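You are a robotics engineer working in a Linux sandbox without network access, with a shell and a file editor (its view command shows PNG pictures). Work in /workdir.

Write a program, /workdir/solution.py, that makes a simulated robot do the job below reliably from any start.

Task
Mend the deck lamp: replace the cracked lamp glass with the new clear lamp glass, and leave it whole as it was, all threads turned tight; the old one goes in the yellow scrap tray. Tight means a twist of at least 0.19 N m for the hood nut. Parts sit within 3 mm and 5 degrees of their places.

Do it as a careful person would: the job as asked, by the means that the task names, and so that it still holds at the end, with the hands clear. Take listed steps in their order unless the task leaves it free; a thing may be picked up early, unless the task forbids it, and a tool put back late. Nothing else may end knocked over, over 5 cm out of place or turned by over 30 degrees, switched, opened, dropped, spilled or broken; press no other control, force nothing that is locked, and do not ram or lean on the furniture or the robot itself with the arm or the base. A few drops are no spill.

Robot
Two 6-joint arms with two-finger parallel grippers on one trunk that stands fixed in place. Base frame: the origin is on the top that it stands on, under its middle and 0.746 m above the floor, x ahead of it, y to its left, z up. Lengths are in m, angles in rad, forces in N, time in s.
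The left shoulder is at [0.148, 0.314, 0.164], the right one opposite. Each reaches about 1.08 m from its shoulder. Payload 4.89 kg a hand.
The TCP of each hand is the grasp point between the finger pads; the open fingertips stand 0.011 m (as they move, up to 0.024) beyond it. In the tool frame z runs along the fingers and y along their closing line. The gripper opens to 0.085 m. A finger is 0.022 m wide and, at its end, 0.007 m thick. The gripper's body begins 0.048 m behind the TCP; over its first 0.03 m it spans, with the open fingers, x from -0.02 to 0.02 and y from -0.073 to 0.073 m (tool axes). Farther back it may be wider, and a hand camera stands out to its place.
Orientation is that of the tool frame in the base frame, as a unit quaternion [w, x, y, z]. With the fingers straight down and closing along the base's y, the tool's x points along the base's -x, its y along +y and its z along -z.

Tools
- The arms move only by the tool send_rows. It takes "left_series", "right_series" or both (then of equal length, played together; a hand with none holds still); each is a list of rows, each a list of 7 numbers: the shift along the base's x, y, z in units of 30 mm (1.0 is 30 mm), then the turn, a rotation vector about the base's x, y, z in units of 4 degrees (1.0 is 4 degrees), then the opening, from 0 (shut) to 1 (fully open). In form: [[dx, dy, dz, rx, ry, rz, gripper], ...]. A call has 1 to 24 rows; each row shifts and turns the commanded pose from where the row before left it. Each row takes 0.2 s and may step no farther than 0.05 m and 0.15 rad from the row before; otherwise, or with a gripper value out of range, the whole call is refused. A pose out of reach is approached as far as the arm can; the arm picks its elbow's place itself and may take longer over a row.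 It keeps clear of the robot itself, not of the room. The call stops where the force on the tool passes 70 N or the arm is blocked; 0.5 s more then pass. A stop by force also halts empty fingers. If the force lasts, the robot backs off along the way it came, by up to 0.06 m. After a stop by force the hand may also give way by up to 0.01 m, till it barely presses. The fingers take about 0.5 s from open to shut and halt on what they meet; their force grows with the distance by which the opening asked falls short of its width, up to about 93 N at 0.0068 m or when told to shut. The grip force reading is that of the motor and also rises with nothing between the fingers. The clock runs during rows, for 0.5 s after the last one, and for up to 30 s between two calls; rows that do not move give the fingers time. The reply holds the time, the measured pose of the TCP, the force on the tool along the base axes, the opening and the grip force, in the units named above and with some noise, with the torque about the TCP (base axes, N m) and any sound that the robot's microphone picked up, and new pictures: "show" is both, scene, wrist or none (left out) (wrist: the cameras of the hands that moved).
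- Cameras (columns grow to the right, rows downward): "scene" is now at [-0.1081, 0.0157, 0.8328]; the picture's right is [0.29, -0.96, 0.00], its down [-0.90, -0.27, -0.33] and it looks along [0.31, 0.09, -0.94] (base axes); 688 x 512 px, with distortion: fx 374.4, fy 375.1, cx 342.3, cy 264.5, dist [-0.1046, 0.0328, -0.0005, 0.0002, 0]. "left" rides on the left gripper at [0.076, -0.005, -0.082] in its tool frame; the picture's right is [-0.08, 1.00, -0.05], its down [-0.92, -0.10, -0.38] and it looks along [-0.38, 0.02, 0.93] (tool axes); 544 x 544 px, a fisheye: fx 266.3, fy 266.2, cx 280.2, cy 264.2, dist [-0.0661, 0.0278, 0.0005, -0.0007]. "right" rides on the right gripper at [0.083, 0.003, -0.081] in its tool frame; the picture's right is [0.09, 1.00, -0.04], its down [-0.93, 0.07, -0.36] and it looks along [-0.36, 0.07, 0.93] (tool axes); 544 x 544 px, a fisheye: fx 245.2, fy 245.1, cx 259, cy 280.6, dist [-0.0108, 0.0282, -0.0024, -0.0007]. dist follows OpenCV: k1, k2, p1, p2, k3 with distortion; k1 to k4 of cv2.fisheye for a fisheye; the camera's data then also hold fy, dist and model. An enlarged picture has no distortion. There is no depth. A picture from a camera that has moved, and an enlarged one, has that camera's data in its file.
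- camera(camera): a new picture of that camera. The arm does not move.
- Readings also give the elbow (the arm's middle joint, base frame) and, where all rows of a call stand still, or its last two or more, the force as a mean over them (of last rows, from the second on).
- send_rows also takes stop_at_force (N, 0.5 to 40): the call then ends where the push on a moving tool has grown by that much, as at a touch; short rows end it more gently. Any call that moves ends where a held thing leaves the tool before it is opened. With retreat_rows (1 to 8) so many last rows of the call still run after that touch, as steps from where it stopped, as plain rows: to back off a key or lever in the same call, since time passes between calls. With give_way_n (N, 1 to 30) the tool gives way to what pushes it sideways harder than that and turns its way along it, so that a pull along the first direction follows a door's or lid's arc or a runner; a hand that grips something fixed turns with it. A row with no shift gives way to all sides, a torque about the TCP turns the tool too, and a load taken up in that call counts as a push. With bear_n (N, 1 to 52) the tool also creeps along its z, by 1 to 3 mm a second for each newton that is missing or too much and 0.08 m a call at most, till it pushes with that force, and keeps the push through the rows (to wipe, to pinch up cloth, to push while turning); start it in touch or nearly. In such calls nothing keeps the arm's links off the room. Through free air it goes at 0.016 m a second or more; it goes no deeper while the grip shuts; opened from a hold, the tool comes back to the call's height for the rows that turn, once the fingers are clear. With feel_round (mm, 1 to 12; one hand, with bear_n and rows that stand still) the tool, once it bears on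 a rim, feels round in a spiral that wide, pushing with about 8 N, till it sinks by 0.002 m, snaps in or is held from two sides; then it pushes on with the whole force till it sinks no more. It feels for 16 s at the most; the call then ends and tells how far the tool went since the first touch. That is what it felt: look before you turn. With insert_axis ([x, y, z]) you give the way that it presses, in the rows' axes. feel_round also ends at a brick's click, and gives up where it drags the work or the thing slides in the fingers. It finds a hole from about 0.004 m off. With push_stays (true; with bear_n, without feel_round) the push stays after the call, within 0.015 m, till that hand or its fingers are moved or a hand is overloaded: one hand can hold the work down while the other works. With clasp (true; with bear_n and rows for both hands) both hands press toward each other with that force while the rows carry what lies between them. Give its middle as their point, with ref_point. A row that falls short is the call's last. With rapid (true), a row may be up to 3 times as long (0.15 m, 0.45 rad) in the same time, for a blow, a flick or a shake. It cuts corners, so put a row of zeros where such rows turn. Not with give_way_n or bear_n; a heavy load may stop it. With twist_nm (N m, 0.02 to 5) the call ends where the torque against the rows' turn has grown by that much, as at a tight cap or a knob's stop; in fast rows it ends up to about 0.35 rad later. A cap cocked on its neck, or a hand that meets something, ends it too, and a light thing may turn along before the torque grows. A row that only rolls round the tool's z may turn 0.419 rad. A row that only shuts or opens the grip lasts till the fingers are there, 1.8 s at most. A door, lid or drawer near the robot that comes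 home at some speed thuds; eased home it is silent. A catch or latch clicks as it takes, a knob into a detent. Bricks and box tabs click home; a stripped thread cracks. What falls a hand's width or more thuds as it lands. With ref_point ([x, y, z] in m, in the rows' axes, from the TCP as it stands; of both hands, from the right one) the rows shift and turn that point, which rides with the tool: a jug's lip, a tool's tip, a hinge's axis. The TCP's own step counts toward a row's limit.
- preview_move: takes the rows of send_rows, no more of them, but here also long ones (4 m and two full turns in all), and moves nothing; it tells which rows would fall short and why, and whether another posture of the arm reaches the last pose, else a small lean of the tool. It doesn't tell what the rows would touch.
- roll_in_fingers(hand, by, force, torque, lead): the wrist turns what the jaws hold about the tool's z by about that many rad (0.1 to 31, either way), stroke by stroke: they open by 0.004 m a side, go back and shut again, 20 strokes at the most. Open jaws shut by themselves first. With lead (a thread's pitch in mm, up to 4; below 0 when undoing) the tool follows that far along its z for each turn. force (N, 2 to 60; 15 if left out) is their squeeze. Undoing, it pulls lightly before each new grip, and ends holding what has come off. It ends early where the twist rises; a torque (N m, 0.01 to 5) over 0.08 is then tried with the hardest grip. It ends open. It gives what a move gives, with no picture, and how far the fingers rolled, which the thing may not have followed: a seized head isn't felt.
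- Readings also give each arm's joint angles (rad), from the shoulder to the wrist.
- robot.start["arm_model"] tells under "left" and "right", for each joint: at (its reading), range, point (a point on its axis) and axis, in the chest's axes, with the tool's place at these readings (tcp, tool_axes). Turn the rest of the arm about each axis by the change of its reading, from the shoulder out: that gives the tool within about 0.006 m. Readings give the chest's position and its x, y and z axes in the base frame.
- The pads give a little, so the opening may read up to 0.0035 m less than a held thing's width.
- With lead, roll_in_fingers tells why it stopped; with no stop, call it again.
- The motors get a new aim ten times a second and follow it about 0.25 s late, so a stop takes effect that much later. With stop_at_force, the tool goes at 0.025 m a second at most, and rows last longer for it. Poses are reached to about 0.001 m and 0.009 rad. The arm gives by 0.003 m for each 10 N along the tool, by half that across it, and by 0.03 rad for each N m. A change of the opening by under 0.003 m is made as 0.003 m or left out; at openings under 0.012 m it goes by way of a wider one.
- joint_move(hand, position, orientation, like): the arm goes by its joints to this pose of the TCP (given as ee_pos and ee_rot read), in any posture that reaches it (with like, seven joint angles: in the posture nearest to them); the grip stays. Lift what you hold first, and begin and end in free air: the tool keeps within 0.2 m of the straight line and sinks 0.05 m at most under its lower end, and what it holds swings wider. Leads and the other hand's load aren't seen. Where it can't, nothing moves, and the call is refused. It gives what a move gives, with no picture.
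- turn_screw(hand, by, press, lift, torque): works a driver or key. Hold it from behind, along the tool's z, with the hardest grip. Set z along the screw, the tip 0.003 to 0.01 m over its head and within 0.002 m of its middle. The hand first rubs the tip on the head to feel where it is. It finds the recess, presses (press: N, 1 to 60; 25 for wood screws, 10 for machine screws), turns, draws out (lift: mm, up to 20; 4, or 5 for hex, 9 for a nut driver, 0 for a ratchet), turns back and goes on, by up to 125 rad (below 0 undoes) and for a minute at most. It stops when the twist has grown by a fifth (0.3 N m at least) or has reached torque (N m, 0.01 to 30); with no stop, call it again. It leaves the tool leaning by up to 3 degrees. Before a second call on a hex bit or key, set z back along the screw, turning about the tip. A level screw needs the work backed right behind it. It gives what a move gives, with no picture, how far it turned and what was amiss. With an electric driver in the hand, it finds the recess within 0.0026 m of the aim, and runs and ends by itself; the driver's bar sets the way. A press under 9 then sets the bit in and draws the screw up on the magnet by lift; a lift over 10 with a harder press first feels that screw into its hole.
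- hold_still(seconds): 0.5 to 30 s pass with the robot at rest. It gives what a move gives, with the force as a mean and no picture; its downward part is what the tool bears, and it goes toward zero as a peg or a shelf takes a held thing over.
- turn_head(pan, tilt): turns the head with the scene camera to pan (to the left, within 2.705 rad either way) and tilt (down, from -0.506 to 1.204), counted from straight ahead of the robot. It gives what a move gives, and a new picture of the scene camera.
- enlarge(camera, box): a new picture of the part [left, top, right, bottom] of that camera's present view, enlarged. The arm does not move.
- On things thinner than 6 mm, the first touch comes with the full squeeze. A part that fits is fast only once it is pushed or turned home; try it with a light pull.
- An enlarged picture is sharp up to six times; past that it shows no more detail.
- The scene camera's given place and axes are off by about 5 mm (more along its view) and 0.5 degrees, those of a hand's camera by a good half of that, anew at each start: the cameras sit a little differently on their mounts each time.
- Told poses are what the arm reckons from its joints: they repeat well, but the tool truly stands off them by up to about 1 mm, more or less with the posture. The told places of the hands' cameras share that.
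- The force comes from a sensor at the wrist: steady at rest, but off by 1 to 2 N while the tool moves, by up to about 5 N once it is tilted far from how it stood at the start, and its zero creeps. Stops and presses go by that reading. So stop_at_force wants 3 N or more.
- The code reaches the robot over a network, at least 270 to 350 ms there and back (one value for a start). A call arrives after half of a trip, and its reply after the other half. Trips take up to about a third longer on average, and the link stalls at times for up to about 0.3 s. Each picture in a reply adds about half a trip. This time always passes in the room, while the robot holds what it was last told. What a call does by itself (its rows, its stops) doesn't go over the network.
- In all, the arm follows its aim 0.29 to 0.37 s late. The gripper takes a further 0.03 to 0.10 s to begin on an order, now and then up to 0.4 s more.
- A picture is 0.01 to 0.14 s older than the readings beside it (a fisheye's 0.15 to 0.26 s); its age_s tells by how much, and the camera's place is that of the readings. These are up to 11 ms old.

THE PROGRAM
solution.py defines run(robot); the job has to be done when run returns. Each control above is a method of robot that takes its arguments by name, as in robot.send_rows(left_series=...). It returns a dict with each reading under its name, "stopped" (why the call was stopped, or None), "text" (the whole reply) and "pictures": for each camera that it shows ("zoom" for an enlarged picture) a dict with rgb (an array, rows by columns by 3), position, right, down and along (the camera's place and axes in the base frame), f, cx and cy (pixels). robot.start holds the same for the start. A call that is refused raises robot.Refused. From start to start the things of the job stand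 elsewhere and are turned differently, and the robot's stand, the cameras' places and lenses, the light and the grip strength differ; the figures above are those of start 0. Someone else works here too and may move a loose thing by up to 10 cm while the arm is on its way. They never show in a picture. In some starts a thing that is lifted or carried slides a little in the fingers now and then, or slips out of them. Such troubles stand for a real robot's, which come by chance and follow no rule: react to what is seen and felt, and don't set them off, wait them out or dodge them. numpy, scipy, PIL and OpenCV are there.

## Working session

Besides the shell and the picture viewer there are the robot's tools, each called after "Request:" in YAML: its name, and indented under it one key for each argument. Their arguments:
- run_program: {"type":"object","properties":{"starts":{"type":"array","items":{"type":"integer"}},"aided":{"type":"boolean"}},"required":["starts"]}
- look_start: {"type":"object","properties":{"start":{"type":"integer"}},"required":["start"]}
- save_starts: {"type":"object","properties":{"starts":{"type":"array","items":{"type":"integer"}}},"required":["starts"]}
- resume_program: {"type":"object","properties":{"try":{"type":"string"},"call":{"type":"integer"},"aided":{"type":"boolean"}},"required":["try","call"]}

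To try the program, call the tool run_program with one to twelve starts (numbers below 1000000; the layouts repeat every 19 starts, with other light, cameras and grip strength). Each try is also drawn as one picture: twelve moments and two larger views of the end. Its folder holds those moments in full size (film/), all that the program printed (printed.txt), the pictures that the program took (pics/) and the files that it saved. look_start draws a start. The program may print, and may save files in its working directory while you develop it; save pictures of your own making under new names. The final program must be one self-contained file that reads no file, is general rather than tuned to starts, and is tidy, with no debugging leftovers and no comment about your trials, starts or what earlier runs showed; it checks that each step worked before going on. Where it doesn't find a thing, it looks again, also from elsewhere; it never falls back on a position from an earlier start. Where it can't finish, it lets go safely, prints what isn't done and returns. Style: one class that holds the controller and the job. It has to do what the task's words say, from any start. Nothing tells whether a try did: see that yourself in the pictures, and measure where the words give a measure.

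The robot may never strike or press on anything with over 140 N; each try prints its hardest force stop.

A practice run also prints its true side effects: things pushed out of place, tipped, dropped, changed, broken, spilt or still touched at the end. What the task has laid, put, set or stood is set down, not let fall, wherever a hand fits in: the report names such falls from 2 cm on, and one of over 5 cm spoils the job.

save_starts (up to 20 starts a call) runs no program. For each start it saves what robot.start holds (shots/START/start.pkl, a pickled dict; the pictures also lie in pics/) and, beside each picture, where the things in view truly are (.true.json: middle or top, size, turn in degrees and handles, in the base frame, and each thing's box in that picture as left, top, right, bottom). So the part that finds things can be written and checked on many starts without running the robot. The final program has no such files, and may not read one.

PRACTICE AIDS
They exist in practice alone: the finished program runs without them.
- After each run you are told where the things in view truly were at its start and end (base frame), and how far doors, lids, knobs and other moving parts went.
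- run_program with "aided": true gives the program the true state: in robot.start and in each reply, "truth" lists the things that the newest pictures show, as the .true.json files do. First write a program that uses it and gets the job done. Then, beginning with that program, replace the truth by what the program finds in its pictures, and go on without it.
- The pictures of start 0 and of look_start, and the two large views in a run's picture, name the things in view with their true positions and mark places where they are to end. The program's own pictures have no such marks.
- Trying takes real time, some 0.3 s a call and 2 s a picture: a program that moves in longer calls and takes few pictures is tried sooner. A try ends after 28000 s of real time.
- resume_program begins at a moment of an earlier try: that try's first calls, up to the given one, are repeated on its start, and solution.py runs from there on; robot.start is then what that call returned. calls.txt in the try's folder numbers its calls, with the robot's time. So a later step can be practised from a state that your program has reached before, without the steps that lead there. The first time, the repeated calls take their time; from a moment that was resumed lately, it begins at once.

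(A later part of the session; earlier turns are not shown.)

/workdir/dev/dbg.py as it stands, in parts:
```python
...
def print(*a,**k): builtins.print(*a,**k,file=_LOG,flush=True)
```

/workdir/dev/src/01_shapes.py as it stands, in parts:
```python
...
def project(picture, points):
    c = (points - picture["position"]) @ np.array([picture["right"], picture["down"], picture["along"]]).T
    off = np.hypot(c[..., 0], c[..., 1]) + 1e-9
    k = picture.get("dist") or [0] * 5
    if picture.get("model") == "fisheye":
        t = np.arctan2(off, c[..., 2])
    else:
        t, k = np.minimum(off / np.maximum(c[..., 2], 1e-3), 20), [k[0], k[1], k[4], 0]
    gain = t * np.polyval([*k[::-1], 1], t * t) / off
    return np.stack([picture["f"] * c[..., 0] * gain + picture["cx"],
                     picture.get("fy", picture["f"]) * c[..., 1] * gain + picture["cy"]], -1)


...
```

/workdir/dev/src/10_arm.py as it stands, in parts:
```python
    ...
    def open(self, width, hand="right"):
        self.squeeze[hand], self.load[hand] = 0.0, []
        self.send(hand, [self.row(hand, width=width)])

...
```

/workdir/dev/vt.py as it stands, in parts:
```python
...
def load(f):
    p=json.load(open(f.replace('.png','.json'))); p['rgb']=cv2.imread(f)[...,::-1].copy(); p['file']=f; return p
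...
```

```bash
cd /workdir/dev; cat src/30_hand.py src/40_job.py
```

```text
    # ---------------------------------------------------------------- the left hand

    def holds(self):
        """Poses in which the left fingertips bear on the tank and leave room for the right hand, the best first."""
        lamp, s = self.lamp(), self.size
        work = [(tip + rise * UP, down(lamp[3] + yaw * DEG)) for tip in self.posts for yaw in range(42, 139, 24) for rise in (.01, .05)]
        work = self.posture("right", np.array([p for p, _ in work]), np.array([R for _, R in work]))
        centres, radii, _ = self.balls("right", work, .034, [])
        other = np.column_stack([centres.reshape(-1, 3), np.tile(radii, len(centres))])
        angles = self.random.uniform([120, 30, 0], [200, 72, 360], (700, 3))
        for scatter in (5, 2, 0):
            azimuth, tilt, roll = angles.T[..., None] * DEG
            z = -np.sin(tilt) * level(azimuth[:, 0]) - np.cos(tilt) * UP
            x = unit(UP - z * z[:, 2:])
            R = np.stack([x, np.cross(z, x), z], -1) @ spin(roll * UP)
            p = lamp[:3] + (.047 * s + .012) * UP + .058 * s * level(azimuth[:, 0]) - z * (tips(0) - .009)
            good = (tilt[:, 0] < 1.25) & np.all([self.links("left", self.posture("left", p + dz * UP, R))[2] for dz in (-.012, 0, .012)], 0)
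            if not good.any():
                return []
            angles, p, R = angles[good], p[good], R[good]
            gaps, tank = self.gaps("left", self.posture("left", p, R), 0, other=other), 6 + len(self.walls)
            gaps[:, -4:, tank] = 1
            gaps[:, -4:, tank + 1:] += .02
            gaps[:, :, [tank - 2, tank]] += .02
            order = np.argsort(-gaps.min((1, 2)))
            best = angles[order[:10]]
            angles = np.vstack([best, np.repeat(best, 15, 0) + self.random.normal(size=(15 * len(best), 3)) * scatter * [1, 1, 3]])
        return [(p[i], R[i]) for i in order[:40:10] if gaps[i].min() > .008]

    def hold_lamp(self):
        """Presses the lamp on the table with the left fingertips, unless they are doing so."""
        if self.unloaded is not None and self.press():
            return
        for p, R in self.holds():
            self.let_lamp_go(rest=False)
            self.open(0, "left")
            if not self.travel("left", p + .012 * UP, R, needed=False):
                continue
            self.shift("left", [0, 0, 0], rest=2)
            self.unloaded = self.force("left")
            touched = self.shift("left", -.022 * UP, step=.002, stop_at_force=4)
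            if touched and self.press():
                return
        raise RuntimeError("the left hand cannot hold the lamp")

    def press(self):
        """Sets the left hand's push, straight down; returns whether it bears on something."""
        for _ in range(6):
            missing = HOLD_FORCE * UP - (self.force("left") - self.unloaded)
            if np.linalg.norm(missing) < 3.5:
                break
            self.shift("left", -.00028 * missing, rest=3)
        return (self.force("left") - self.unloaded)[2] > .6 * HOLD_FORCE

    def let_lamp_go(self, rest=True):
        if self.unloaded is not None:
            self.unloaded = None
            self.shift("left", .022 * UP, step=.004)
        if rest:
            self.rest("left")

    # ---------------------------------------------------------------- taking and putting

    def grip_point(self, name, pose):
        return pose[:3] + (self.measure(name, "depth") + tips(self.measure(name, "width"))) * UP

    def hover_point(self, name, pose):
        return pose[:3] + (self.measure(name, "top") + .042) * UP

    def grip_axes(self, name, pose, on_lamp):
        """The turn of the hand that leaves most room for taking or putting a part at this pose."""
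        if name == "hood":
            yaws = pose[3] + np.radians([180, 165, 150, 135, 120, 90, 45, 0])
        elif on_lamp:
            yaws = self.lamp()[3] + np.radians([90, 100, 80, 110, 70])
        else:
            yaws = np.radians([90, 105, 75, 120, 60, 135, 45, 150, 30, 165, 15, 180, 0])
        poses = [(point(name, pose), down(yaw)) for yaw in yaws for point in (self.grip_point, self.hover_point)]
        skip = (name, "posts", *self.fitted) if on_lamp else (name,)
        room = self.room("right", poses, width=self.measure(name, "width") + .014, load=[], skip=skip).reshape(-1, 2).min(1)
        return down(yaws[np.minimum(room, .022).argmax()])

    def surround(self, name):
        """Finds a part from above and lowers the open fingers around it; returns its pose."""
        self.open(self.measure(name, "width") + .014)
        for _ in range(6):
            guess, on_lamp = self.place(name), name in self.fitted
            self.travel("right", self.hover_point(name, guess), self.grip_axes(name, guess, on_lamp))
            pose = self.find(self.shape(name), guess, [.012, .012, .009, .15 * (name == "hood")])
            if pose is None:
                self.sight_lamp_again() if on_lamp else self.search(name, guess)
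                continue
            self.note(name, pose)
            R = self.grip_axes(name, pose, on_lamp)
            self.travel("right", self.hover_point(name, pose) - .008 * UP, R)
            if not self.line("right", self.grip_point(name, pose), R, step=.005, stop_at_force=5):
                self.settle(self.grip_point(name, pose), R)
                seen = self.find(self.shape(name), pose, [.003, .003, .002, .03 * (name == "hood")])
                if seen is not None:
                    return seen
            self.line("right", self.hover_point(name, pose))
        raise RuntimeError(f"the fingers do not get around the {name}")

    def note(self, name, pose):
        """Keeps where a part was seen; a part on the lamp tells where the lamp is."""
        if name not in self.fitted:
            self.loose[name] = pose
        elif name in NUTS:
            self.posts[NUTS.index(name), :2] = pose[:2]

    def close(self, name, squeeze):
        self.squeeze["right"] = squeeze
        return self.row(width=self.measure(name, "width"))

    def lift(self, name, pose):
        """Grips the part between the fingers and lifts it; returns whether it came along."""
        on_lamp = name in self.fitted
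        self.send("right", [self.close(name, .005)])
        p, R = self.pose()
        if name != "hood":
            pose = np.array([*pose[:3], np.arctan2(R[1, 0], R[0, 0]), *pose[4:]])
        rise = self.seat(name)[2] + self.measure(name, "free") - pose[2] if on_lamp else .008
        if not self.holding() or self.shift("right", rise * UP, step=.003, stop_at_force=4 if name in NUTS else 14):
            self.line("right", p, step=.003, stop_at_force=10)
            self.open(self.measure(name, "width") + .01)
            return False
        self.fitted.discard(name)
        self.loose.pop(name, None)
        self.held = name, R.T @ (pose[:3] - p), R.T @ frame(pose)
        self.load["right"] = [(*(self.held[1] + self.held[2] @ [0, y, z]), r) for y, z, r in self.measure(name, "balls")]
        self.shift("right", (.045 if on_lamp and "glass" in name else .012) * UP, step=.012)
        return True

    def tool_pose(self, goal, yaw):
        """The pose of the tool at which the held part stands upright at the goal, with this yaw."""
        _, offset, axes = self.held
        R = spin(yaw * UP) @ axes.T
        return goal[:3] - R @ offset, R

    def carry(self, goal, yaw, rise):
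        """Brings the held part above a goal; returns whether it is still in the fingers."""
        p, R = self.tool_pose(goal, yaw)
        return self.holding() and self.travel("right", p + rise * UP, R) and self.sight_held()

    def lower(self, goal, yaw, rise):
        """Lowers the held part till it bears, slowly from this height on; returns how far above the goal it ends."""
        p, R = self.tool_pose(goal, yaw)
        self.line("right", np.array([*p[:2], self.pose()[0][2]]), R)
        if not self.line("right", p + rise * UP, R, step=.005, stop_at_force=4):
            self.settle(p + rise * UP, R)
            self.shift("right", -(rise + .004) * UP, step=.0015, stop_at_force=4)
        return self.pose()[0][2] - p[2]

    def release(self, leave=True):
        """Opens the fingers; returns where the part is by the hand's reckoning."""
        name, offset, axes = self.held
        p, R = self.pose()
        pose = np.array([*(p + R @ offset), Rotation.from_matrix(R @ axes).as_euler("ZXY")[0], 0, 0, self.size])
        self.held = None
        self.open(self.measure(name, "width") + .01)
        if leave:
            self.line("right", np.array([*p[:2], self.hover_point(name, pose)[2]]), step=.012)
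        return pose

    def free_spot(self, name):
        """A pose for a part on the bare table, near the lamp but in nobody's way."""
        space = ndimage.distance_transform_edt(self.bare)[::4, ::4].ravel() * CELL
        points = GRID[::4, ::4].reshape(-1, 3) + self.table * UP
        pillars = np.array([q for key, group in self.things().items() for q in np.array(group) + [0, 0, .03 * ("glass" in key), 0]])
        space = np.min([space, (cdist(points[:, :2], pillars[:, :2]) - pillars[:, 2]).min(1),
                        (points @ self.leaflet[:, :3].T - self.leaflet[:, 3]).max(1)], 0)
        points = points[(space > (.09 if name == "hood" else .05)) & (points[:, 0] > .1) & (points[:, 1] < self.posts[1, 1])]
        points = points[np.argsort(np.linalg.norm(points - self.posts[0], axis=1))] + self.measure(name, "foot") * UP
        for some in np.array_split(points, len(points) // 40 + 1):
            goal = self.reachable(name, some, [150, 120] if name == "hood" else [90], .025)
            if goal is not None:
                return goal
        raise RuntimeError(f"there is no room to lay down the {name}")

    def tray_spot(self, name):
        """A pose for a part near the middle of the tray."""
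        points = GRID[np.linalg.norm(GRID[..., :2] - self.tray.mean((0, 1)), axis=-1) < .08]
        depth = np.array([self.in_tray(point) for point in points])
        cost = .1 * np.linalg.norm(points[:, :2] - self.things()["tray"][0][:2], axis=1) - depth
        points = points[np.argsort(cost)][:np.count_nonzero(depth > .04)] + (self.table + .004 + self.measure(name, "foot")) * UP
        goal = self.reachable(name, points[::3], [90, 120, 60], .018)
        if goal is None:
            raise RuntimeError("the tray is out of reach")
        return goal

    def in_tray(self, point):
        """How far inside the tray's rim a point is."""
        return cv2.pointPolygonTest(self.tray * 1000, (float(point[0] * 1000), float(point[1] * 1000)), True) / 1000

    def reachable(self, name, points, yaws, margin):
        """The first pose of the held part at these points for which the arm has room, or None."""
        turn = Rotation.from_matrix(down(0) @ self.held[2]).as_euler("ZXY")[0]
        choices = [(point, yaw * DEG) for point in points for yaw in yaws]
        if choices:
            poses = [(self.grip_point(name, point) + dz * UP, down(yaw)) for point, yaw in choices for dz in (-.006, .05)]
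            good = self.room("right", poses, width=self.measure(name, "width") + .014, load=[]).reshape(-1, 2).min(1) > margin
            if good.any():
                point, yaw = choices[good.argmax()]
                return np.array([*point, yaw + turn, 0, 0, self.size])
        return None

    def lay_down(self, name):
        """Sets the held part on the table, or the cracked glass in the tray; returns whether it got there."""
        scrap = name == "cracked glass"
        for _ in range(4):
            goal = self.tray_spot(name) if scrap else self.free_spot(name)
            if not self.carry(goal, goal[3], .055 if scrap else .025):
                return False
            if not scrap or self.over_tray(goal):
                if abs(self.lower(goal, goal[3], .006)) < .0035:
                    self.loose[name] = self.release()
                    return True
                self.shift("right", .05 * UP)
            if not self.rest("right"):
                return False
            self.map_table()
        raise RuntimeError(f"the {name} cannot be set down")

    def over_tray(self, goal):
        """Whether the hand's camera shows the tray around a goal."""
        known = self.tray
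        there = self.spot_tray(self.picture("right")) and self.in_tray(goal) > .03
        self.tray = known
        return there

    def put_on(self, name):
        """Puts the held part on the lamp; returns whether it got there."""
        ends = [NUTS.index(name)] if name in NUTS else [0, 1] if name == "hood" else []
        slack = .0095 * self.size if name in NUTS else .0015
        for attempt in range(7):
            R = self.grip_axes(name, self.seat(name), True)
            turn = 0 if name == "hood" else Rotation.from_matrix(R @ self.held[2]).as_euler("ZXY")[0] - self.lamp()[3]
            rise = .042 if name in NUTS else .06
            if not self.carry(self.seat(name), self.lamp()[3] + turn, rise):
                return False
            if not self.sight_lamp(ends):
                self.sight_lamp_again()
                continue
            goal = self.seat(name)
            goal[:3] += .0008 * (attempt > 1) * level(attempt * 2.5)
            left = self.lower(goal, goal[3] + turn, self.measure(name, "free"))
            if left < slack and self.holding():
                self.release(leave=name not in NUTS)
                self.fitted.add(name)
                return True
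            self.shift("right", (rise - left) * UP, step=.006)
        raise RuntimeError(f"the {name} does not go on the lamp")

    def bring(self, name, put, prepare=None):
        """Takes a part and puts it somewhere; looks for it again if it is lost on the way."""
        for _ in range(5):
            if not self.lift(name, prepare(name) if prepare and name in self.fitted else self.surround(name)):
                continue
            if put(name):
                return
            self.search(name, self.release())
        raise RuntimeError(f"the {name} could not be moved")

    # ---------------------------------------------------------------- the nuts

    def swing(self, name):
        """The yaws between which the hand can turn on a nut, the lower one first."""
        yaws = self.lamp()[3] + np.radians(np.arange(42, 139, 6))
        poses = [(self.grip_point(name, self.seat(name)), down(yaw)) for yaw in yaws]
        runs = ndimage.label(self.room("right", poses, width=.036, load=[], skip=("posts", *self.fitted)) > .014)[0]
        if not runs.any():
            return yaws[[8, 8]]
        return yaws[runs == np.bincount(runs)[1:].argmax() + 1][[0, -1]]

    def sight_nut(self, name, pose):
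        """The pose of a nut on its post, between the open fingers."""
        seen = self.find(NUT, pose, [.004, .004, .003])
        if seen is None:
            self.shift("right", .03 * UP, step=.005, stop_at_force=6)
            seen = self.surround(name)
        self.note(name, seen)
        return seen

    def wind_back(self, name, pose, yaw):
        """Rows that open the fingers and take them to this yaw, centred on the nut."""
        here, axes = self.pose()
        turn = Rotation.from_matrix(down(yaw) @ axes.T).as_rotvec()
        roll = axes[:, 2] * (turn @ axes[:, 2])
        count = int(np.linalg.norm(roll) / .41) + 1
        self.squeeze["right"] = 0.0
        rows = [self.row(width=self.measure(name, "width") + .008)] + [self.row(turn=roll / count)] * count
        rest = Rotation.from_matrix(down(yaw) @ (spin(roll) @ axes).T).as_rotvec()
        return rows + [self.row(shift=self.grip_point(name, pose) - here, turn=rest)]

    def stroke(self, name, pose, yaws, squeeze=.003, speed=.41, push=0.0, twist=None):
        """Turns a nut from one yaw to the other; returns whether the twist ended the stroke."""
        angle = yaws[1] - yaws[0]
        count = int(abs(angle) / speed) + 1
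        rows = self.wind_back(name, pose, yaws[0]) + [self.close(name, squeeze)]
        if twist is None:
            return self.send("right", rows + [self.row(turn=angle / count * UP)] * count)
        self.send("right", rows)
        lead = PITCH * angle / (2 * np.pi) - push
        return self.send("right", [self.row(shift=lead / count * UP, turn=angle / count * UP)] * count, twist_nm=twist)

    def unscrew(self, name):
        """Turns a nut till it rises no more; returns its pose, with the fingers around it."""
        pose = self.surround(name)
        self.hold_lamp()
        yaws, squeeze = self.swing(name), .008
        expected = 3 * PITCH * (yaws[1] - yaws[0]) / (2 * np.pi)
        for _ in range(25):
            before = pose[2]
            for _ in range(3):
                self.stroke(name, pose, yaws, squeeze)
                pose, squeeze = pose + [0, 0, expected / 3, 0, 0, 0, 0], .003
            self.open(self.measure(name, "width") + .008)
            pose = self.sight_nut(name, pose)
            if pose[2] - before < .45 * expected:
                if pose[2] - self.seat(name)[2] > .003:
                    self.send("right", self.wind_back(name, pose, yaws.mean()))
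                    return pose
                squeeze = .012
        raise RuntimeError(f"the {name} does not come off")

    def screw_down(self, name):
        """Runs a nut down its thread till it meets the hood."""
        pose = self.seat(name)
        pose[2] += self.pose()[0][2] - self.grip_point(name, pose)[2]
        pose, yaws = self.sight_nut(name, pose), self.swing(name)[::-1]
        lead, first = PITCH * (yaws[0] - yaws[1]) / (2 * np.pi), pose[2]
        for _ in range(30):
            left = pose[2] - self.seat(name)[2]
            quick = min(int((left - .0004) / lead), 4)
            if first - pose[2] < .0004:
                self.stroke(name, pose, yaws, speed=.14, push=.0005, twist=.2)
            elif quick < 1:
                if self.stroke(name, pose, yaws, speed=.075, twist=.15):
                    return pose
            else:
                for _ in range(quick):
                    self.stroke(name, pose, yaws)
                    pose = pose - [0, 0, lead, 0, 0, 0, 0]
            self.open(self.measure(name, "width") + .008)
            pose = self.sight_nut(name, pose)
        raise RuntimeError(f"the {name} does not run down its thread")

    def twist(self):
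        return np.mean([self.call("hold_still", seconds=.5)["right_wrist_torque"][2] for _ in range(3)])

    def tighten(self, name, pose):
        """Turns a seated nut in small steps till the wrist reads the twist that is wanted."""
        self.open(self.measure(name, "width") + .008)
        self.hold_lamp()
        for squeeze in (.003, .0045, .006, .008):
            pose = self.sight_nut(name, pose)
            self.send("right", self.wind_back(name, pose, self.swing(name)[1]))
            zero, best = self.twist(), 0.0
            self.send("right", [self.close(name, squeeze)])
            for _ in range(8):
                self.shift("right", [0, 0, 0], -3 * DEG * UP)
                best = max(best, self.twist() - zero)
                if best > TIGHT:
                    break
            self.open(self.measure(name, "width") + .008)
            if best > TIGHT:
                self.line("right", self.hover_point(name, pose), step=.012)
                return
        raise RuntimeError(f"the {name} does not get tight")

    # ---------------------------------------------------------------- the job

    def raise_arms(self):
        for hand in SIDE:
            chain = np.array([self.stance(hand)] * 3)
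            chain[1, 2] = max(chain[1, 2], .48)
            chain[2, 1:3] = REST["left"][1:3]
            if self.send(hand, self.rows_along(hand, [*chain, REST[hand]] if hand == "right" else chain)):
                raise RuntimeError(f"the {hand} arm is blocked")

    def survey_lamp(self):
        self.open(.05)
        for _ in range(3):
            rough = self.spot_lamp()
            self.size = rough[6]
            self.set_lamp(rough)
            scene = self.picture("scene")
            self.spot_leaflet(scene)
            self.spot_tray(scene)
            done = self.calibrate()
            self.open(.05)
            self.rest("right")
            if done:
                seen = self.find(WHOLE_LAMP, self.lamp(), [.025, .025], "scene", .3)
                if seen is not None:
                    self.mount["scene"][:3] += np.array([scene[key] for key in AXES]) @ (self.lamp() - seen)[:3]
                return
        raise RuntimeError("the nuts are not to be seen clearly")

    def make_way(self):
        """Moves the lamp aside a little where the left shoulder would meet it in swinging round."""
        sweep = np.linspace(self.stance("left"), REST["left"], 60)
        posts, choices = self.posts, []
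        for far, angle in [(0, 0)] + [(far, angle) for far in (.01, .018, .026, .034) for angle in np.radians(range(-90, 31, 15))]:
            self.posts = posts + far * level(angle)
            room = self.gaps("left", sweep)[:, :, 6 + len(self.walls):].min()
            others = np.array([q for key, group in self.things().items() if key in ("mast", "tray") for q in group])
            beside = (np.linalg.norm(others[:, :2] - self.lamp()[:2], axis=1) - others[:, 2]).min() - .081 * self.size
            worth = min(room, .016) + min(beside, .006) * (far > 0) + .004 * np.ptp(self.swing(NUTS[0])) - .15 * far
            choices.append((worth, far, angle))
            if not far and room > .013:
                break
        self.posts = posts
        _, far, angle = max(choices)
        if far:
            pose = self.surround("hood")
            self.send("right", [self.close("hood", .007)])
            self.shift("right", .006 * UP, step=.002)
            self.shift("right", far * level(angle), step=.005, stop_at_force=8)
            self.shift("right", -.01 * UP, step=.0015, stop_at_force=8)
            moved_by = (self.pose()[0] - pose[:3]) * [1, 1, 0]
            self.open(self.measure("hood", "width") + .014)
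            self.line("right", self.hover_point("hood", pose) + moved_by, step=.012)
            self.posts = posts + moved_by
            if not self.sight_lamp():
                raise RuntimeError("the lamp is not where it was set down")
        self.rest("left")

    def map_table(self):
        for pan in (None, 0.0, -.5, .5):
            if pan is not None:
                self.lenses["scene"] = self.call("turn_head", pan=pan, tilt=1.2)["pictures"]["scene"]
            scene = self.picture("scene")
            self.bare = ndimage.binary_closing(coloured(scene, self.table, 110, 45, .1))
            if self.spot_tray(scene):
                return scene
        raise RuntimeError("the tray is not to be seen")

    def survey_table(self):
        self.rest("right")
        self.spot_leaflet(self.map_table())
        self.search("clear glass", self.lamp() + [0, .15, 0, 0, 0, 0, 0])

    def remove(self, name):
        self.bring(name, self.lay_down, self.unscrew if name in NUTS else None)

    def check_scrap(self):
        for _ in range(3):
            self.rest("right")
            self.let_lamp_go()
            self.map_table()
            self.search("cracked glass", self.loose["cracked glass"])
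            if self.in_tray(self.loose["cracked glass"]) > .025:
                return
            self.remove("cracked glass")
        raise RuntimeError("the cracked glass does not stay in the tray")

    def fit(self, name):
        """Puts the glass or the hood on the lamp and sees that it sits right."""
        for _ in range(3):
            self.bring(name, self.put_on)
            pose = self.find(self.shape(name), self.seat(name), [.006, .006, .008, .05 * (name == "hood"), .06, .06], count=10000)
            if pose is None:
                self.search(name, self.seat(name))
            elif (np.abs(pose - self.seat(name)) < [.0025, .0025, .002, .06, .04, .04, 1]).all():
                return
        raise RuntimeError(f"the {name} does not sit right")

    def fasten(self, name):
        self.bring(name, self.put_on)
        self.tighten(name, self.screw_down(name))

    def withdraw(self):
        self.rest("right")
        self.let_lamp_go()

    def steps(self):
        return [("raise the arms", self.raise_arms),
                ("find the lamp", self.survey_lamp),
                ("swing the left arm aside", self.make_way),
                ("find the tray and the clear glass", self.survey_table),
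                ("hold the lamp", self.hold_lamp),
                *((f"take off the {name}", partial(self.remove, name)) for name in (*NUTS, "hood", "cracked glass")),
                ("see the cracked glass in the tray", self.check_scrap),
                *((f"put on the {name}", partial(self.fit, name)) for name in ("clear glass", "hood")),
                ("hold the lamp again", self.hold_lamp),
                *((f"screw on the {name}", partial(self.fasten, name)) for name in NUTS),
                ("take the hands away", self.withdraw)]

    def let_go(self):
        """Sets down what the right hand holds and lifts both hands clear."""
        def empty_hand():
            if self.held and not self.lay_down(self.held[0]):
                self.release()

        def lift_hand():
            if self.held:
                self.shift("right", (self.table - self.pose()[0][2]) * UP, step=.004, stop_at_force=4)
            self.open(self.width["right"] + .008)
            self.shift("right", .06 * UP, step=.005, stop_at_force=8)

        for action in (empty_hand, lift_hand, partial(self.let_lamp_go, rest=False)):
            with suppress(RuntimeError, self.robot.Refused):
                action()

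    def run(self):
        steps = self.steps()
        for i, (_, step) in enumerate(steps):
            try:
                step()
            except (RuntimeError, self.robot.Refused) as trouble:
                self.let_go()
                print(f"Stopped: {trouble}. Not done: {'; '.join(title for title, _ in steps[i:])}.")
                return
        print("The lamp is mended and the cracked glass is in the tray.")


def run(robot):
    LampJob(robot).run()
```

```bash
cd /workdir/dev; cat devlayer.py mk.py; cat mont.py vt.py
```

```text
# ======================= development layer
import builtins, pickle, base64, zlib, traceback, sys, os
np.set_printoptions(precision=4, suppress=True, linewidth=200)
_LOG=open('log.txt','w')
def log(*a): builtins.print(*a,file=_LOG,flush=True)
def mm(v,d=1): return '['+' '.join(f'{x*1000:.{d}f}' for x in np.ravel(v))+']'
def ps(q): return mm(q[:3])+' a['+' '.join(f'{x/DEG:.1f}' for x in q[3:6])+f'] s{q[6]:.3f}'
_match=match; LAST={}
def match(picture,shape,guess,span,random,count=3000):
    q,f=_match(picture,shape,guess,span,random,count); LAST.update(pic=picture,q=q,f=f); return q,f
_ls=least_squares
def least_squares(*a,**k):
    r=_ls(*a,**k); log('  CAL',mm(r.x[:3]),np.degrees(r.x[3:6]).round(2),'s',r.x[11].round(4),'res',r.fun.round(2)); return r
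SHAPES={id(v):k for k,v in list(globals().items()) if k.isupper() and isinstance(v,list)}
TRUE={'NUT':('hood nut',0),'GLASS':('glass',0),'HOOD':('lamp hood',.0506),'WHOLE_LAMP':('deck lamp',.157),'HOODED_LAMP':('deck lamp',.157),'OPEN_LAMP':('deck lamp',.157)}
class Dev(LampJob):
    n=0; truth=[]
    def call(self,name,**k):
        r=super().call(name,**k); self.n+=1
        if 'truth' in r and name in('camera','enlarge'): self.truth=r['truth']
        if name in('send_rows','hold_still'):
            h='left' if 'left_series' in k else 'right'; p,R=self.pose(h); f=sys._getframe(); st=[]
            while f and f.f_code.co_name!='run': st.append(f.f_code.co_name); f=f.f_back
            st=[x for x in st if x not in('call','send','bring','remove','fit','fasten')][::-1]
            lean=np.degrees(R[:2,2]).round(1)
            log(f"{self.n} [{r['time']:.0f}] {'.'.join(st[-4:])} {h[0]} p{mm(p)} y{np.degrees(np.arctan2(-R[1,0],-R[0,0])):.1f} {lean if h=='right' else ''} F{self.force(h).round(1)} T{r[h+'_wrist_torque'][2]} w{r[h+'_gripper_width']*1000:.1f} g{r[h+'_grasp_force']:.0f} {(r['stopped'] or '')[:70]}")
            for t in r['text'].split('\n'):
                if not t.startswith(('time','left_','right_','chest','head pan','left joints allow','right joints allow','stopped')): log('   >>',t[:200])
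        return r
    def find(self,shape,guess,span,camera='right',*a,**k):
        r=super().find(shape,guess,span,camera,*a,**k); q,f,p=LAST['q'],LAST['f'],LAST['pic']; nm=SHAPES.get(id(shape),'?'); e=''
        if nm in TRUE:
            c=[t for t in self.truth if TRUE[nm][0] in t['name'] and 'centre' in t]
            if c:
                t=min(c,key=lambda t:np.linalg.norm(t['centre'][:2]-q[:2])); e=f"err{mm(q[:3]-[*t['centre'][:2],t['foot_top_z'][1]-TRUE[nm][1]*self.size])} y{t['yaw']:.0f} t{t['tilt']}"
        log(f"{self.n}   FIND {nm} {camera[0]} {'ok' if r is not None else 'NONE'} {f:.2f} {ps(q)} d{mm((q-guess)[:3])} {e}")
        im=p['rgb'][...,::-1].copy()
        for u,v in project(p,outline(shape,q[None],p['position'])[0][0]): cv2.circle(im,(int(u*16),int(v*16)),24,(255,255,0),-1,cv2.LINE_AA,4)
        cv2.putText(im,f'{self.n} {nm} {f:.2f}',(5,22),0,.8,(255,0,255),2); cv2.imwrite(f'f{self.n:04d}.jpg',im,[1,80])
        return r
    def route(self,hand,goal,margin=.018):
        r=super().route(hand,goal,margin)
        if r is None:
            D=self.gaps(hand,np.array([self.stance(hand),goal])); log('  NOROUTE',hand,margin,goal,[(d.min().round(4),tuple(map(int,np.unravel_index(d.argmin(),d.shape)))) for d in D],{k:len(v) for k,v in self.things().items()})
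        return r
    def spot_leaflet(self,p):
        super().spot_leaflet(p); log('  LEAF',ps(LAST['q']),LAST['f'])
    def spot_tray(self,p):
        r=super().spot_tray(p); log('  TRAY',r,r and cv2.minAreaRect(self.tray*1000)); return r
    def dump(self,tag):
        d={k:v for k,v in self.__dict__.items() if k not in('robot','now','truth')}
        d['lenses']={c:{k:(np.zeros(v.shape,np.uint8) if k=='rgb' else v) for k,v in l.items() if k!='edges'} for c,l in self.lenses.items()}
        open(f'state_{self.n:04d}_{tag}.b64','w').write(base64.b64encode(zlib.compress(pickle.dumps(d))).decode())
    def screw_down(self,name): self.dump('screw'); return super().screw_down(name)
    def tighten(self,*a): self.dump('tighten'); return super().tighten(*a)
    def put_on(self,name): self.dump('puton'); return super().put_on(name)
    def let_go(self): log(traceback.format_exc()); self.dump('fail'); super().let_go()
    def steps(self):
        def wrap(i,t,s):
            def run(): log(f'=== {i} {t}'); self.dump(f's{i}'); s()
            return t,run
        S=[wrap(i,*s) for i,s in enumerate(super().steps())]
        return ([wrap(-1,'extra',lambda:extra(self))] if 'extra' in globals() else [])+S[FIRST:LASTSTEP]
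def run(robot):
    if STATE: robot.start.setdefault('pictures',{})
    j=Dev(robot)
    if STATE: j.__dict__.update(pickle.loads(zlib.decompress(base64.b64decode(STATE))))
    j.run()
import sys,glob,argparse,py_compile
a=argparse.ArgumentParser(); a.add_argument('--final',action='store_true'); a.add_argument('--state'); a.add_argument('--first',type=int,default=0); a.add_argument('--last',type=int,default=99); a.add_argument('--extra'); a=a.parse_args()
s=''.join(open(f).read() for f in sorted(glob.glob('/workdir/dev/src/*.py')))
if not a.final:
    s+=open('/workdir/dev/devlayer.py').read()+f"FIRST,LASTSTEP={a.first},{a.last}\nSTATE={open(glob.glob(a.state)[0]).read() if a.state else ''!r}\n"
    if a.extra: s+=open(a.extra).read()
open('/workdir/solution.py','w').write(s); compile(s,'solution.py','exec'); print(s.count('\n'),'lines')
import sys,cv2,glob,numpy as np,os
def mont(files,out='/workdir/v/a.png',cols=3,size=None):
    ims=[cv2.imread(f) if isinstance(f,str) else f for f in files]
    if size: ims=[cv2.resize(i,None,fx=size/max(i.shape[:2]),fy=size/max(i.shape[:2]),interpolation=cv2.INTER_AREA) for i in ims]
    H=max(i.shape[0] for i in ims); W=max(i.shape[1] for i in ims)
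    rows=(len(ims)+cols-1)//cols; M=np.zeros((rows*H,cols*W,3),np.uint8)
    for k,(i,f) in enumerate(zip(ims,files)):
        i=i.copy()
        if isinstance(f,str): cv2.putText(i,os.path.basename(f)[:-4],(5,18),0,.6,(255,255,0),2)
        M[k//cols*H:k//cols*H+i.shape[0],k%cols*W:k%cols*W+i.shape[1]]=i
    cv2.imwrite(out,M)
if __name__=='__main__':
    a=sys.argv[1].split('_')
    run=glob.glob(f'/workdir/runs/{int(a[0]):03d}_start'+(a[1] if len(a)>1 else '*'))[0]
    ids=[int(x) for x in sys.argv[2].split(',')]
    files=sum([sorted(glob.glob(f'{run}/pics/{i:03d}_*.png')) for i in ids],[])
    mont(files,'/workdir/v/a.png',int(sys.argv[3]) if len(sys.argv)>3 else 3,int(sys.argv[4]) if len(sys.argv)>4 else 450)
import numpy as np, cv2, json, glob, time
from mont import mont
src=open('src/00_head.py').read().split('class LampJob')[0]+open('src/01_shapes.py').read()
import os
if os.path.exists('src/02_parts.py'): src+=open('src/02_parts.py').read()
exec(src)
np.set_printoptions(precision=4, suppress=True, linewidth=170)
RNG=np.random.default_rng(0)
def pic(run,i):
    a=run.split('_'); f=glob.glob(f'/workdir/runs/{int(a[0]):03d}_start{a[1]}/pics/{i:03d}_*.png')[0]
    return load(f)
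def load(f):
    p=json.load(open(f.replace('.png','.json'))); p['rgb']=cv2.imread(f)[...,::-1].copy(); p['file']=f; return p
def draw(p,shape,pose,text='',e=False):
    im=p['rgb'][...,::-1].copy()
    if e: im=(im*(1-np.linalg.norm(edges(p),axis=-1))[...,None]).astype(np.uint8)
    for u,v in project(p,outline(shape,np.array([pose],float),p['position'])[0][0]): cv2.circle(im,(int(u*16),int(v*16)),22,(255,255,0),-1,cv2.LINE_AA,4)
    cv2.putText(im,text,(5,20),0,.7,(255,0,255),2)
    return im
def ortho(p,c,half,n=700,rings=()):
    g=np.linspace(-half,half,n); X,Y=np.meshgrid(g,-g); P=np.stack([X+c[0],Y+c[1],X*0+c[2]],-1)
    im=sample(p['rgb'],project(p,P))[...,::-1].copy()
    return im
```

```bash
cd /workdir/dev; sed -i 's/k = picture.get("dist") or \[0\] \* 5/k = picture.get("dist", np.zeros(5))/' src/01_shapes.py; grep -n '"dist"' src/01_shapes.py
python3 - <<'E'
import pickle,glob
f=sorted(glob.glob('/workdir/shots/*/start.pkl'))[0]
s=pickle.load(open(f,'rb'))
for k,v in s['pictures'].items(): print(k,{a:(type(b).__name__, getattr(b,'shape',b)) for a,b in v.items()})
import cv2,numpy as np
e=np.zeros((50,50,2),np.float32)+1
cv2.fillConvexPoly(e,np.array([[1,1],[30,1],[30,30]],np.int32),0); print(e[5,20])
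E
ls /workdir; ls /workdir/runs | tail -5; cat /workdir/runs/019_start10/pics/*zoom.json | head -30; python3 mk.py --last 5
```

```text
29:    k = picture.get("dist", np.zeros(5))
scene {'position': ('ndarray', (3,)), 'right': ('ndarray', (3,)), 'down': ('ndarray', (3,)), 'along': ('ndarray', (3,)), 'f': ('float', 374.4), 'cx': ('float', 342.3), 'cy': ('float', 264.5), 'fy': ('float', 375.1), 'dist': ('ndarray', (5,)), 'model': ('str', 'radial'), 'age_s': ('float', 0.031), 'rgb': ('ndarray', (512, 688, 3))}
right {'position': ('ndarray', (3,)), 'right': ('ndarray', (3,)), 'down': ('ndarray', (3,)), 'along': ('ndarray', (3,)), 'f': ('float', 245.2), 'cx': ('float', 259.0), 'cy': ('float', 280.6), 'fy': ('float', 245.1), 'dist': ('ndarray', (4,)), 'model': ('str', 'fisheye'), 'age_s': ('float', 0.225), 'rgb': ('ndarray', (544, 544, 3))}
left {'position': ('ndarray', (3,)), 'right': ('ndarray', (3,)), 'down': ('ndarray', (3,)), 'along': ('ndarray', (3,)), 'f': ('float', 266.3), 'cx': ('float', 280.2), 'cy': ('float', 264.2), 'fy': ('float', 266.2), 'dist': ('ndarray', (4,)), 'model': ('str', 'fisheye'), 'age_s': ('float', 0.212), 'rgb': ('ndarray', (544, 544, 3))}
[0. 0.]
__pycache__
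dev
pics
runs
shots
solution.py
start0
v
019_start10
019_start17
019_start3
020_start3
021_start3
{"position": [0.1341, -0.0974, 0.2609], "right": [-0.9849, 0.1731, -0.0051], "down": [0.1566, 0.9028, 0.4007], "along": [0.0738, 0.3938, -0.9163], "f": 1495.1, "cx": 241.0, "cy": 54.3, "age_s": 0.212}{"position": [0.1937, -0.0806, 0.2342], "right": [-0.7854, -0.619, -0.0093], "down": [-0.5703, 0.7173, 0.4003], "along": [-0.2411, 0.3197, -0.9163], "f": 1408.5, "cx": 235.5, "cy": -112.8, "age_s": 0.233}{"position": [0.1939, -0.0802, 0.2357], "right": [-0.7816, -0.6237, -0.0097], "down": [-0.5754, 0.7149, 0.3973], "along": [-0.2408, 0.3161, -0.9177], "f": 1408.5, "cx": 235.5, "cy": -112.8, "age_s": 0.216}{"position": [0.1937, -0.0803, 0.2364], "right": [-0.7853, -0.6191, -0.0076], "down": [-0.5698, 0.7178, 0.3999], "along": [-0.2422, 0.3184, -0.9165], "f": 1405.0, "cx": 235.5, "cy": -117.4, "age_s": 0.238}{"position": [0.1941, -0.0799, 0.2385], "right": [-0.7808, -0.6248, -0.0062], "down": [-0.575, 0.7145, 0.3985], "along": [-0.2444, 0.3148, -0.9171], "f": 1408.5, "cx": 235.5, "cy": -112.8, "age_s": 0.241}{"position": [0.1947, -0.0804, 0.2392], "right": [-0.7836, -0.6212, -0.0086], "down": [-0.5709, 0.7145, 0.4043], "along": [-0.245, 0.3218, -0.9146], "f": 1403.1, "cx": 229.3, "cy": -117.2, "age_s": 0.227}{"position": [0.135, -0.0971, 0.2392], "right": [-0.9858, 0.168, -0.007], "down": [0.1511, 0.9034, 0.4013], "along": [0.0738, 0.3945, -0.9159], "f": 1408.5, "cx": 229.5, "cy": -112.8, "age_s": 0.23}{"position": [0.135, -0.0971, 0.2392], "right": [-0.9858, 0.168, -0.0071], "down": [0.151, 0.9034, 0.4014], "along": [0.0738, 0.3946, -0.9158], "f": 1408.5, "cx": 229.5, "cy": -112.8, "age_s": 0.241}{"position": [0.1348, -0.0974, 0.2593], "right": [-0.9858, 0.1681, -0.0074], "down":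 [0.151, 0.9034, 0.4013], "along": [0.0741, 0.3944, -0.916], "f": 1394.3, "cx": 235.5, "cy": -133.1, "age_s": 0.235}{"position": [0.2786, -0.3304, 0.1269], "right": [-0.9853, 0.1706, -0.0111], "down": [0.1522, 0.9049, 0.3975], "along": [0.0778, 0.39, -0.9176], "f": 1394.3, "cx": 235.5, "cy": -133.1, "age_s": 0.216}{"position": [0.2784, -0.3305, 0.1496], "right": [-0.9853, 0.1705, -0.0115], "down": [0.1521, 0.9049, 0.3974], "along": [0.0781, 0.3899, -0.9176], "f": 1507.4, "cx": 240.8, "cy": 102.3, "age_s": 0.241}{"position": [0.146, 0.0121, 0.2596], "right": [-0.9861, 0.1665, -0.0029], "down": [0.1513, 0.9029, 0.4025], "along": [0.0696, 0.3963, -0.9155], "f": 1495.1, "cx": 241.0, "cy": 54.3, "age_s": 0.24}{"position": [0.2051, 0.0293, 0.2341], "right": [-0.7805, -0.6252, -0.0046], "down": [-0.5748, 0.7146, 0.3986], "along": [-0.2459, 0.3138, -0.9171], "f": 1408.5, "cx": 235.5, "cy": -112.8, "age_s": 0.214}{"position": [0.2048, 0.0284, 0.2346], "right": [-0.787, -0.6169, -0.005], "down": [-0.5662, 0.7192, 0.4027], "along": [-0.2448, 0.3198, -0.9153], "f": 1405.0, "cx": 235.5, "cy": -117.4, "age_s": 0.223}{"position": [0.2045, 0.0285, 0.2355], "right": [-0.7837, -0.6211, -0.008], "down": [-0.571, 0.7154, 0.4028], "along": [-0.2445, 0.3203, -0.9152], "f": 1405.0, "cx": 241.5, "cy": -117.4, "age_s": 0.216}{"position": [0.2044, 0.0283, 0.2384], "right": [-0.7853, -0.6191, -0.0077], "down": [-0.5698, 0.7177, 0.4003], "along": [-0.2423, 0.3187, -0.9163], "f": 1410.4, "cx": 241.7, "cy": -112.9, "age_s": 0.219}{"position": [0.205, 0.0285, 0.2395], "right": [-0.7857, -0.6187, -0.0023], "down": [-0.5679, 0.7197, 0.3996], "along": [-0.2455, 0.3152, -0.9167], "f": 1405.0, "cx": 241.5, "cy": -117.4, "age_s": 0.218}{"position": [0.1455, 0.0111, 0.2393], "right": [-0.9861, 0.1661, -0.0024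], "down": [0.1513, 0.9042, 0.3994], "along": [0.0685, 0.3935, -0.9168], "f": 1401.4, "cx": 241.5, "cy": -122.6, "age_s": 0.241}{"position": [0.1455, 0.0111, 0.2394], "right": [-0.9861, 0.1661, -0.0023], "down": [0.1513, 0.9042, 0.3995], "along": [0.0683, 0.3936, -0.9168], "f": 1401.4, "cx": 241.5, "cy": -122.6, "age_s": 0.212}{"position": [0.1455, 0.0112, 0.2602], "right": [-0.9861, 0.1659, -0.0022], "down": [0.1513, 0.9044, 0.399], "along": [0.0682, 0.3931, -0.917], "f": 1397.8, "cx": 235.7, "cy": -127.9, "age_s": 0.23}{"position": [0.3534, -0.3603, 0.126], "right": [-0.9848, 0.1736, -0.0092], "down": [0.1553, 0.9022, 0.4024], "along": [0.0781, 0.3949, -0.9154], "f": 1396.0, "cx": 229.6, "cy": -127.7, "age_s": 0.229}{"position": [0.3533, -0.3604, 0.1489], "right": [-0.9847, 0.1739, -0.0091], "down": [0.1556, 0.902, 0.4026], "along": [0.0782, 0.395, -0.9153], "f": 1509.5, "cx": 241.1, "cy": 114.5, "age_s": 0.244}{"position": [0.1341, -0.0974, 0.2598], "right": [-0.9868, 0.1615, -0.0056], "down": [0.1459, 0.9053, 0.3989], "along": [0.0694, 0.3928, -0.9169], "f": 1505.3, "cx": 247.1, "cy": 96.6, "age_s": 0.232}{"position": [0.1456, 0.0103, 0.259], "right": [-0.9867, 0.1622, -0.0071], "down": [0.1456, 0.9032, 0.4038], "along": [0.0719, 0.3974, -0.9148], "f": 1503.2, "cx": 240.8, "cy": 90.1, "age_s": 0.236}{"position": [0.2267, 0.0231, 0.2912], "right": [-0.1699, -0.9855, -0.0039], "down": [-0.9026, 0.154, 0.4021], "along": [-0.3956, 0.0718, -0.9157], "f": 914.0, "cx": 243.0, "cy": 124.4, "age_s": 0.224}{"position": [0.2267, 0.0231, 0.2912], "right": [-0.17, -0.9855, -0.0039], "down": [-0.9025, 0.1541, 0.4021], "along": [-0.3956, 0.0718, -0.9157], "f": 1347.9, "cx": -192.9, "cy": 267.8, "age_s": 0.214}{"position": [0.2267, 0.0231, 0.2912], "right": [-0.17, -0.9855, -0.0039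], "down": [-0.9026, 0.1541, 0.4021], "along": [-0.3956, 0.0719, -0.9157], "f": 1390.7, "cx": 672.2, "cy": 207.3, "age_s": 0.238}{"position": [0.2267, 0.0218, 0.2534], "right": [-0.17, -0.9854, -0.0087], "down": [-0.903, 0.1522, 0.4019], "along": [-0.3946, 0.0762, -0.9157], "f": 608.8, "cx": 251.3, "cy": 20.5, "age_s": 0.217}{"position": [0.2267, 0.0218, 0.2534], "right": [-0.17, -0.9854, -0.009], "down": [-0.9031, 0.1521, 0.4018], "along": [-0.3945, 0.0764, -0.9157], "f": 1232.7, "cx": -255.4, "cy": 115.5, "age_s": 0.227}{"position": [0.2267, 0.0218, 0.2534], "right": [-0.1699, -0.9854, -0.0091], "down": [-0.9031, 0.152, 0.4019], "along": [-0.3945, 0.0765, -0.9157], "f": 1277.2, "cx": 741.6, "cy": 55.6, "age_s": 0.214}{"position": [0.2264, 0.0219, 0.2779], "right": [-0.1698, -0.9855, -0.0083], "down": [-0.9029, 0.1521, 0.402], "along": [-0.3949, 0.0757, -0.9156], "f": 657.4, "cx": 255.0, "cy": 113.5, "age_s": 0.229}{"position": [0.2264, 0.0219, 0.2779], "right": [-0.1698, -0.9855, -0.0083], "down": [-0.9029, 0.1521, 0.402], "along": [-0.3949, 0.0757, -0.9156], "f": 1251.0, "cx": -249.2, "cy": 136.8, "age_s": 0.219}{"position": [0.2264, 0.0219, 0.2779], "right": [-0.1698, -0.9855, -0.0083], "down": [-0.9029, 0.1521, 0.402], "along": [-0.3949, 0.0757, -0.9156], "f": 1295.3, "cx": 734.8, "cy": 77.0, "age_s": 0.242}{"position": [-0.1073, -0.0075, 0.8321], "right": [-0.1409, -0.99, 0.0], "down": [-0.9398, 0.1337, -0.3144], "along": [0.3113, -0.0443, -0.9493], "f": 1451.9, "cx": 485.8, "cy": 254.6, "age_s": 0.026}{"position": [-0.1073, -0.0075, 0.8321], "right": [-0.1409, -0.99, 0.0], "down": [-0.9398, 0.1337, -0.3144], "along": [0.3113, -0.0443, -0.9493], "f": 1451.9, "cx": 485.8, "cy": 254.6, "age_s": 0.046}1291 lines
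```

Request:
run_program:
  starts: [1,10]
  aided: true

```text
start 1: the program ran to its end; ended at 76 s after 38 calls; force stops 0; side effects: dl tank is still touched; picture: runs/022_start1/film.png
truly, at the start (base frame, m): clear lamp glass middle [0.157, 0.331, 0.039], turned -136.0 degrees; lamp hood middle [0.164, 0.126, 0.151], turned -96.0 degrees; hood nut middle [0.171, 0.185, 0.14], turned -96.0 degrees; hood nut middle [0.157, 0.067, 0.14], turned -96.0 degrees; cracked lamp glass middle [0.164, 0.126, 0.086], turned -96.0 degrees; yellow scrap tray top [0.168, -0.135, 0.002], turned -78.0 degrees; leaflet middle [0.491, 0.193, 0.133], turned -100.0 degrees; deck lamp middle [0.164, 0.126, 0.072], turned -96.0 degrees
truly, at the end (base frame, m): clear lamp glass middle [0.157, 0.331, 0.039], turned -136.0 degrees; lamp hood middle [0.164, 0.126, 0.151], turned -96.0 degrees; hood nut middle [0.171, 0.185, 0.14], turned -96.0 degrees; hood nut middle [0.157, 0.067, 0.14], turned -96.0 degrees; cracked lamp glass middle [0.164, 0.126, 0.086], turned -96.0 degrees; yellow scrap tray top [0.168, -0.135, 0.002], turned -78.0 degrees; deck lamp middle [0.164, 0.126, 0.072], turned -96.0 degrees; scrap tray middle [0.168, -0.135, 0.012], turned -78.0 degrees; leaflet middle [0.491, 0.193, 0.133], turned -100.0 degrees
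The lamp is mended and the cracked glass is in the tray.

start 10: the program ran to its end; ended at 77 s after 38 calls; force stops 0; side effects: dl tank is still touched; picture: runs/022_start10/film.png
truly, at the start (base frame, m): clear lamp glass middle [0.237, 0.158, 0.037], turned -116.0 degrees; lamp hood middle [0.151, 0.033, 0.14], turned -96.0 degrees; hood nut middle [0.156, 0.087, 0.13], turned -96.0 degrees; hood nut middle [0.145, -0.022, 0.13], turned -96.0 degrees; cracked lamp glass middle [0.151, 0.033, 0.08], turned -96.0 degrees; yellow scrap tray top [0.109, -0.202, 0.003], turned -128.0 degrees; leaflet middle [0.437, 0.025, 0.129], turned -107.0 degrees
truly, at the end (base frame, m): clear lamp glass middle [0.237, 0.158, 0.037], turned -116.0 degrees; lamp hood middle [0.151, 0.033, 0.14], turned -96.0 degrees; hood nut middle [0.156, 0.087, 0.13], turned -96.0 degrees; hood nut middle [0.145, -0.022, 0.13], turned -96.0 degrees; cracked lamp glass middle [0.151, 0.033, 0.08], turned -96.0 degrees; yellow scrap tray top [0.109, -0.202, 0.003], turned -128.0 degrees; deck lamp middle [0.151, 0.033, 0.067], turned -96.0 degrees; scrap tray middle [0.109, -0.202, 0.014], turned -128.0 degrees; leaflet middle [0.437, 0.025, 0.129], turned -107.0 degrees
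The lamp is mended and the cracked glass is in the tray.
```

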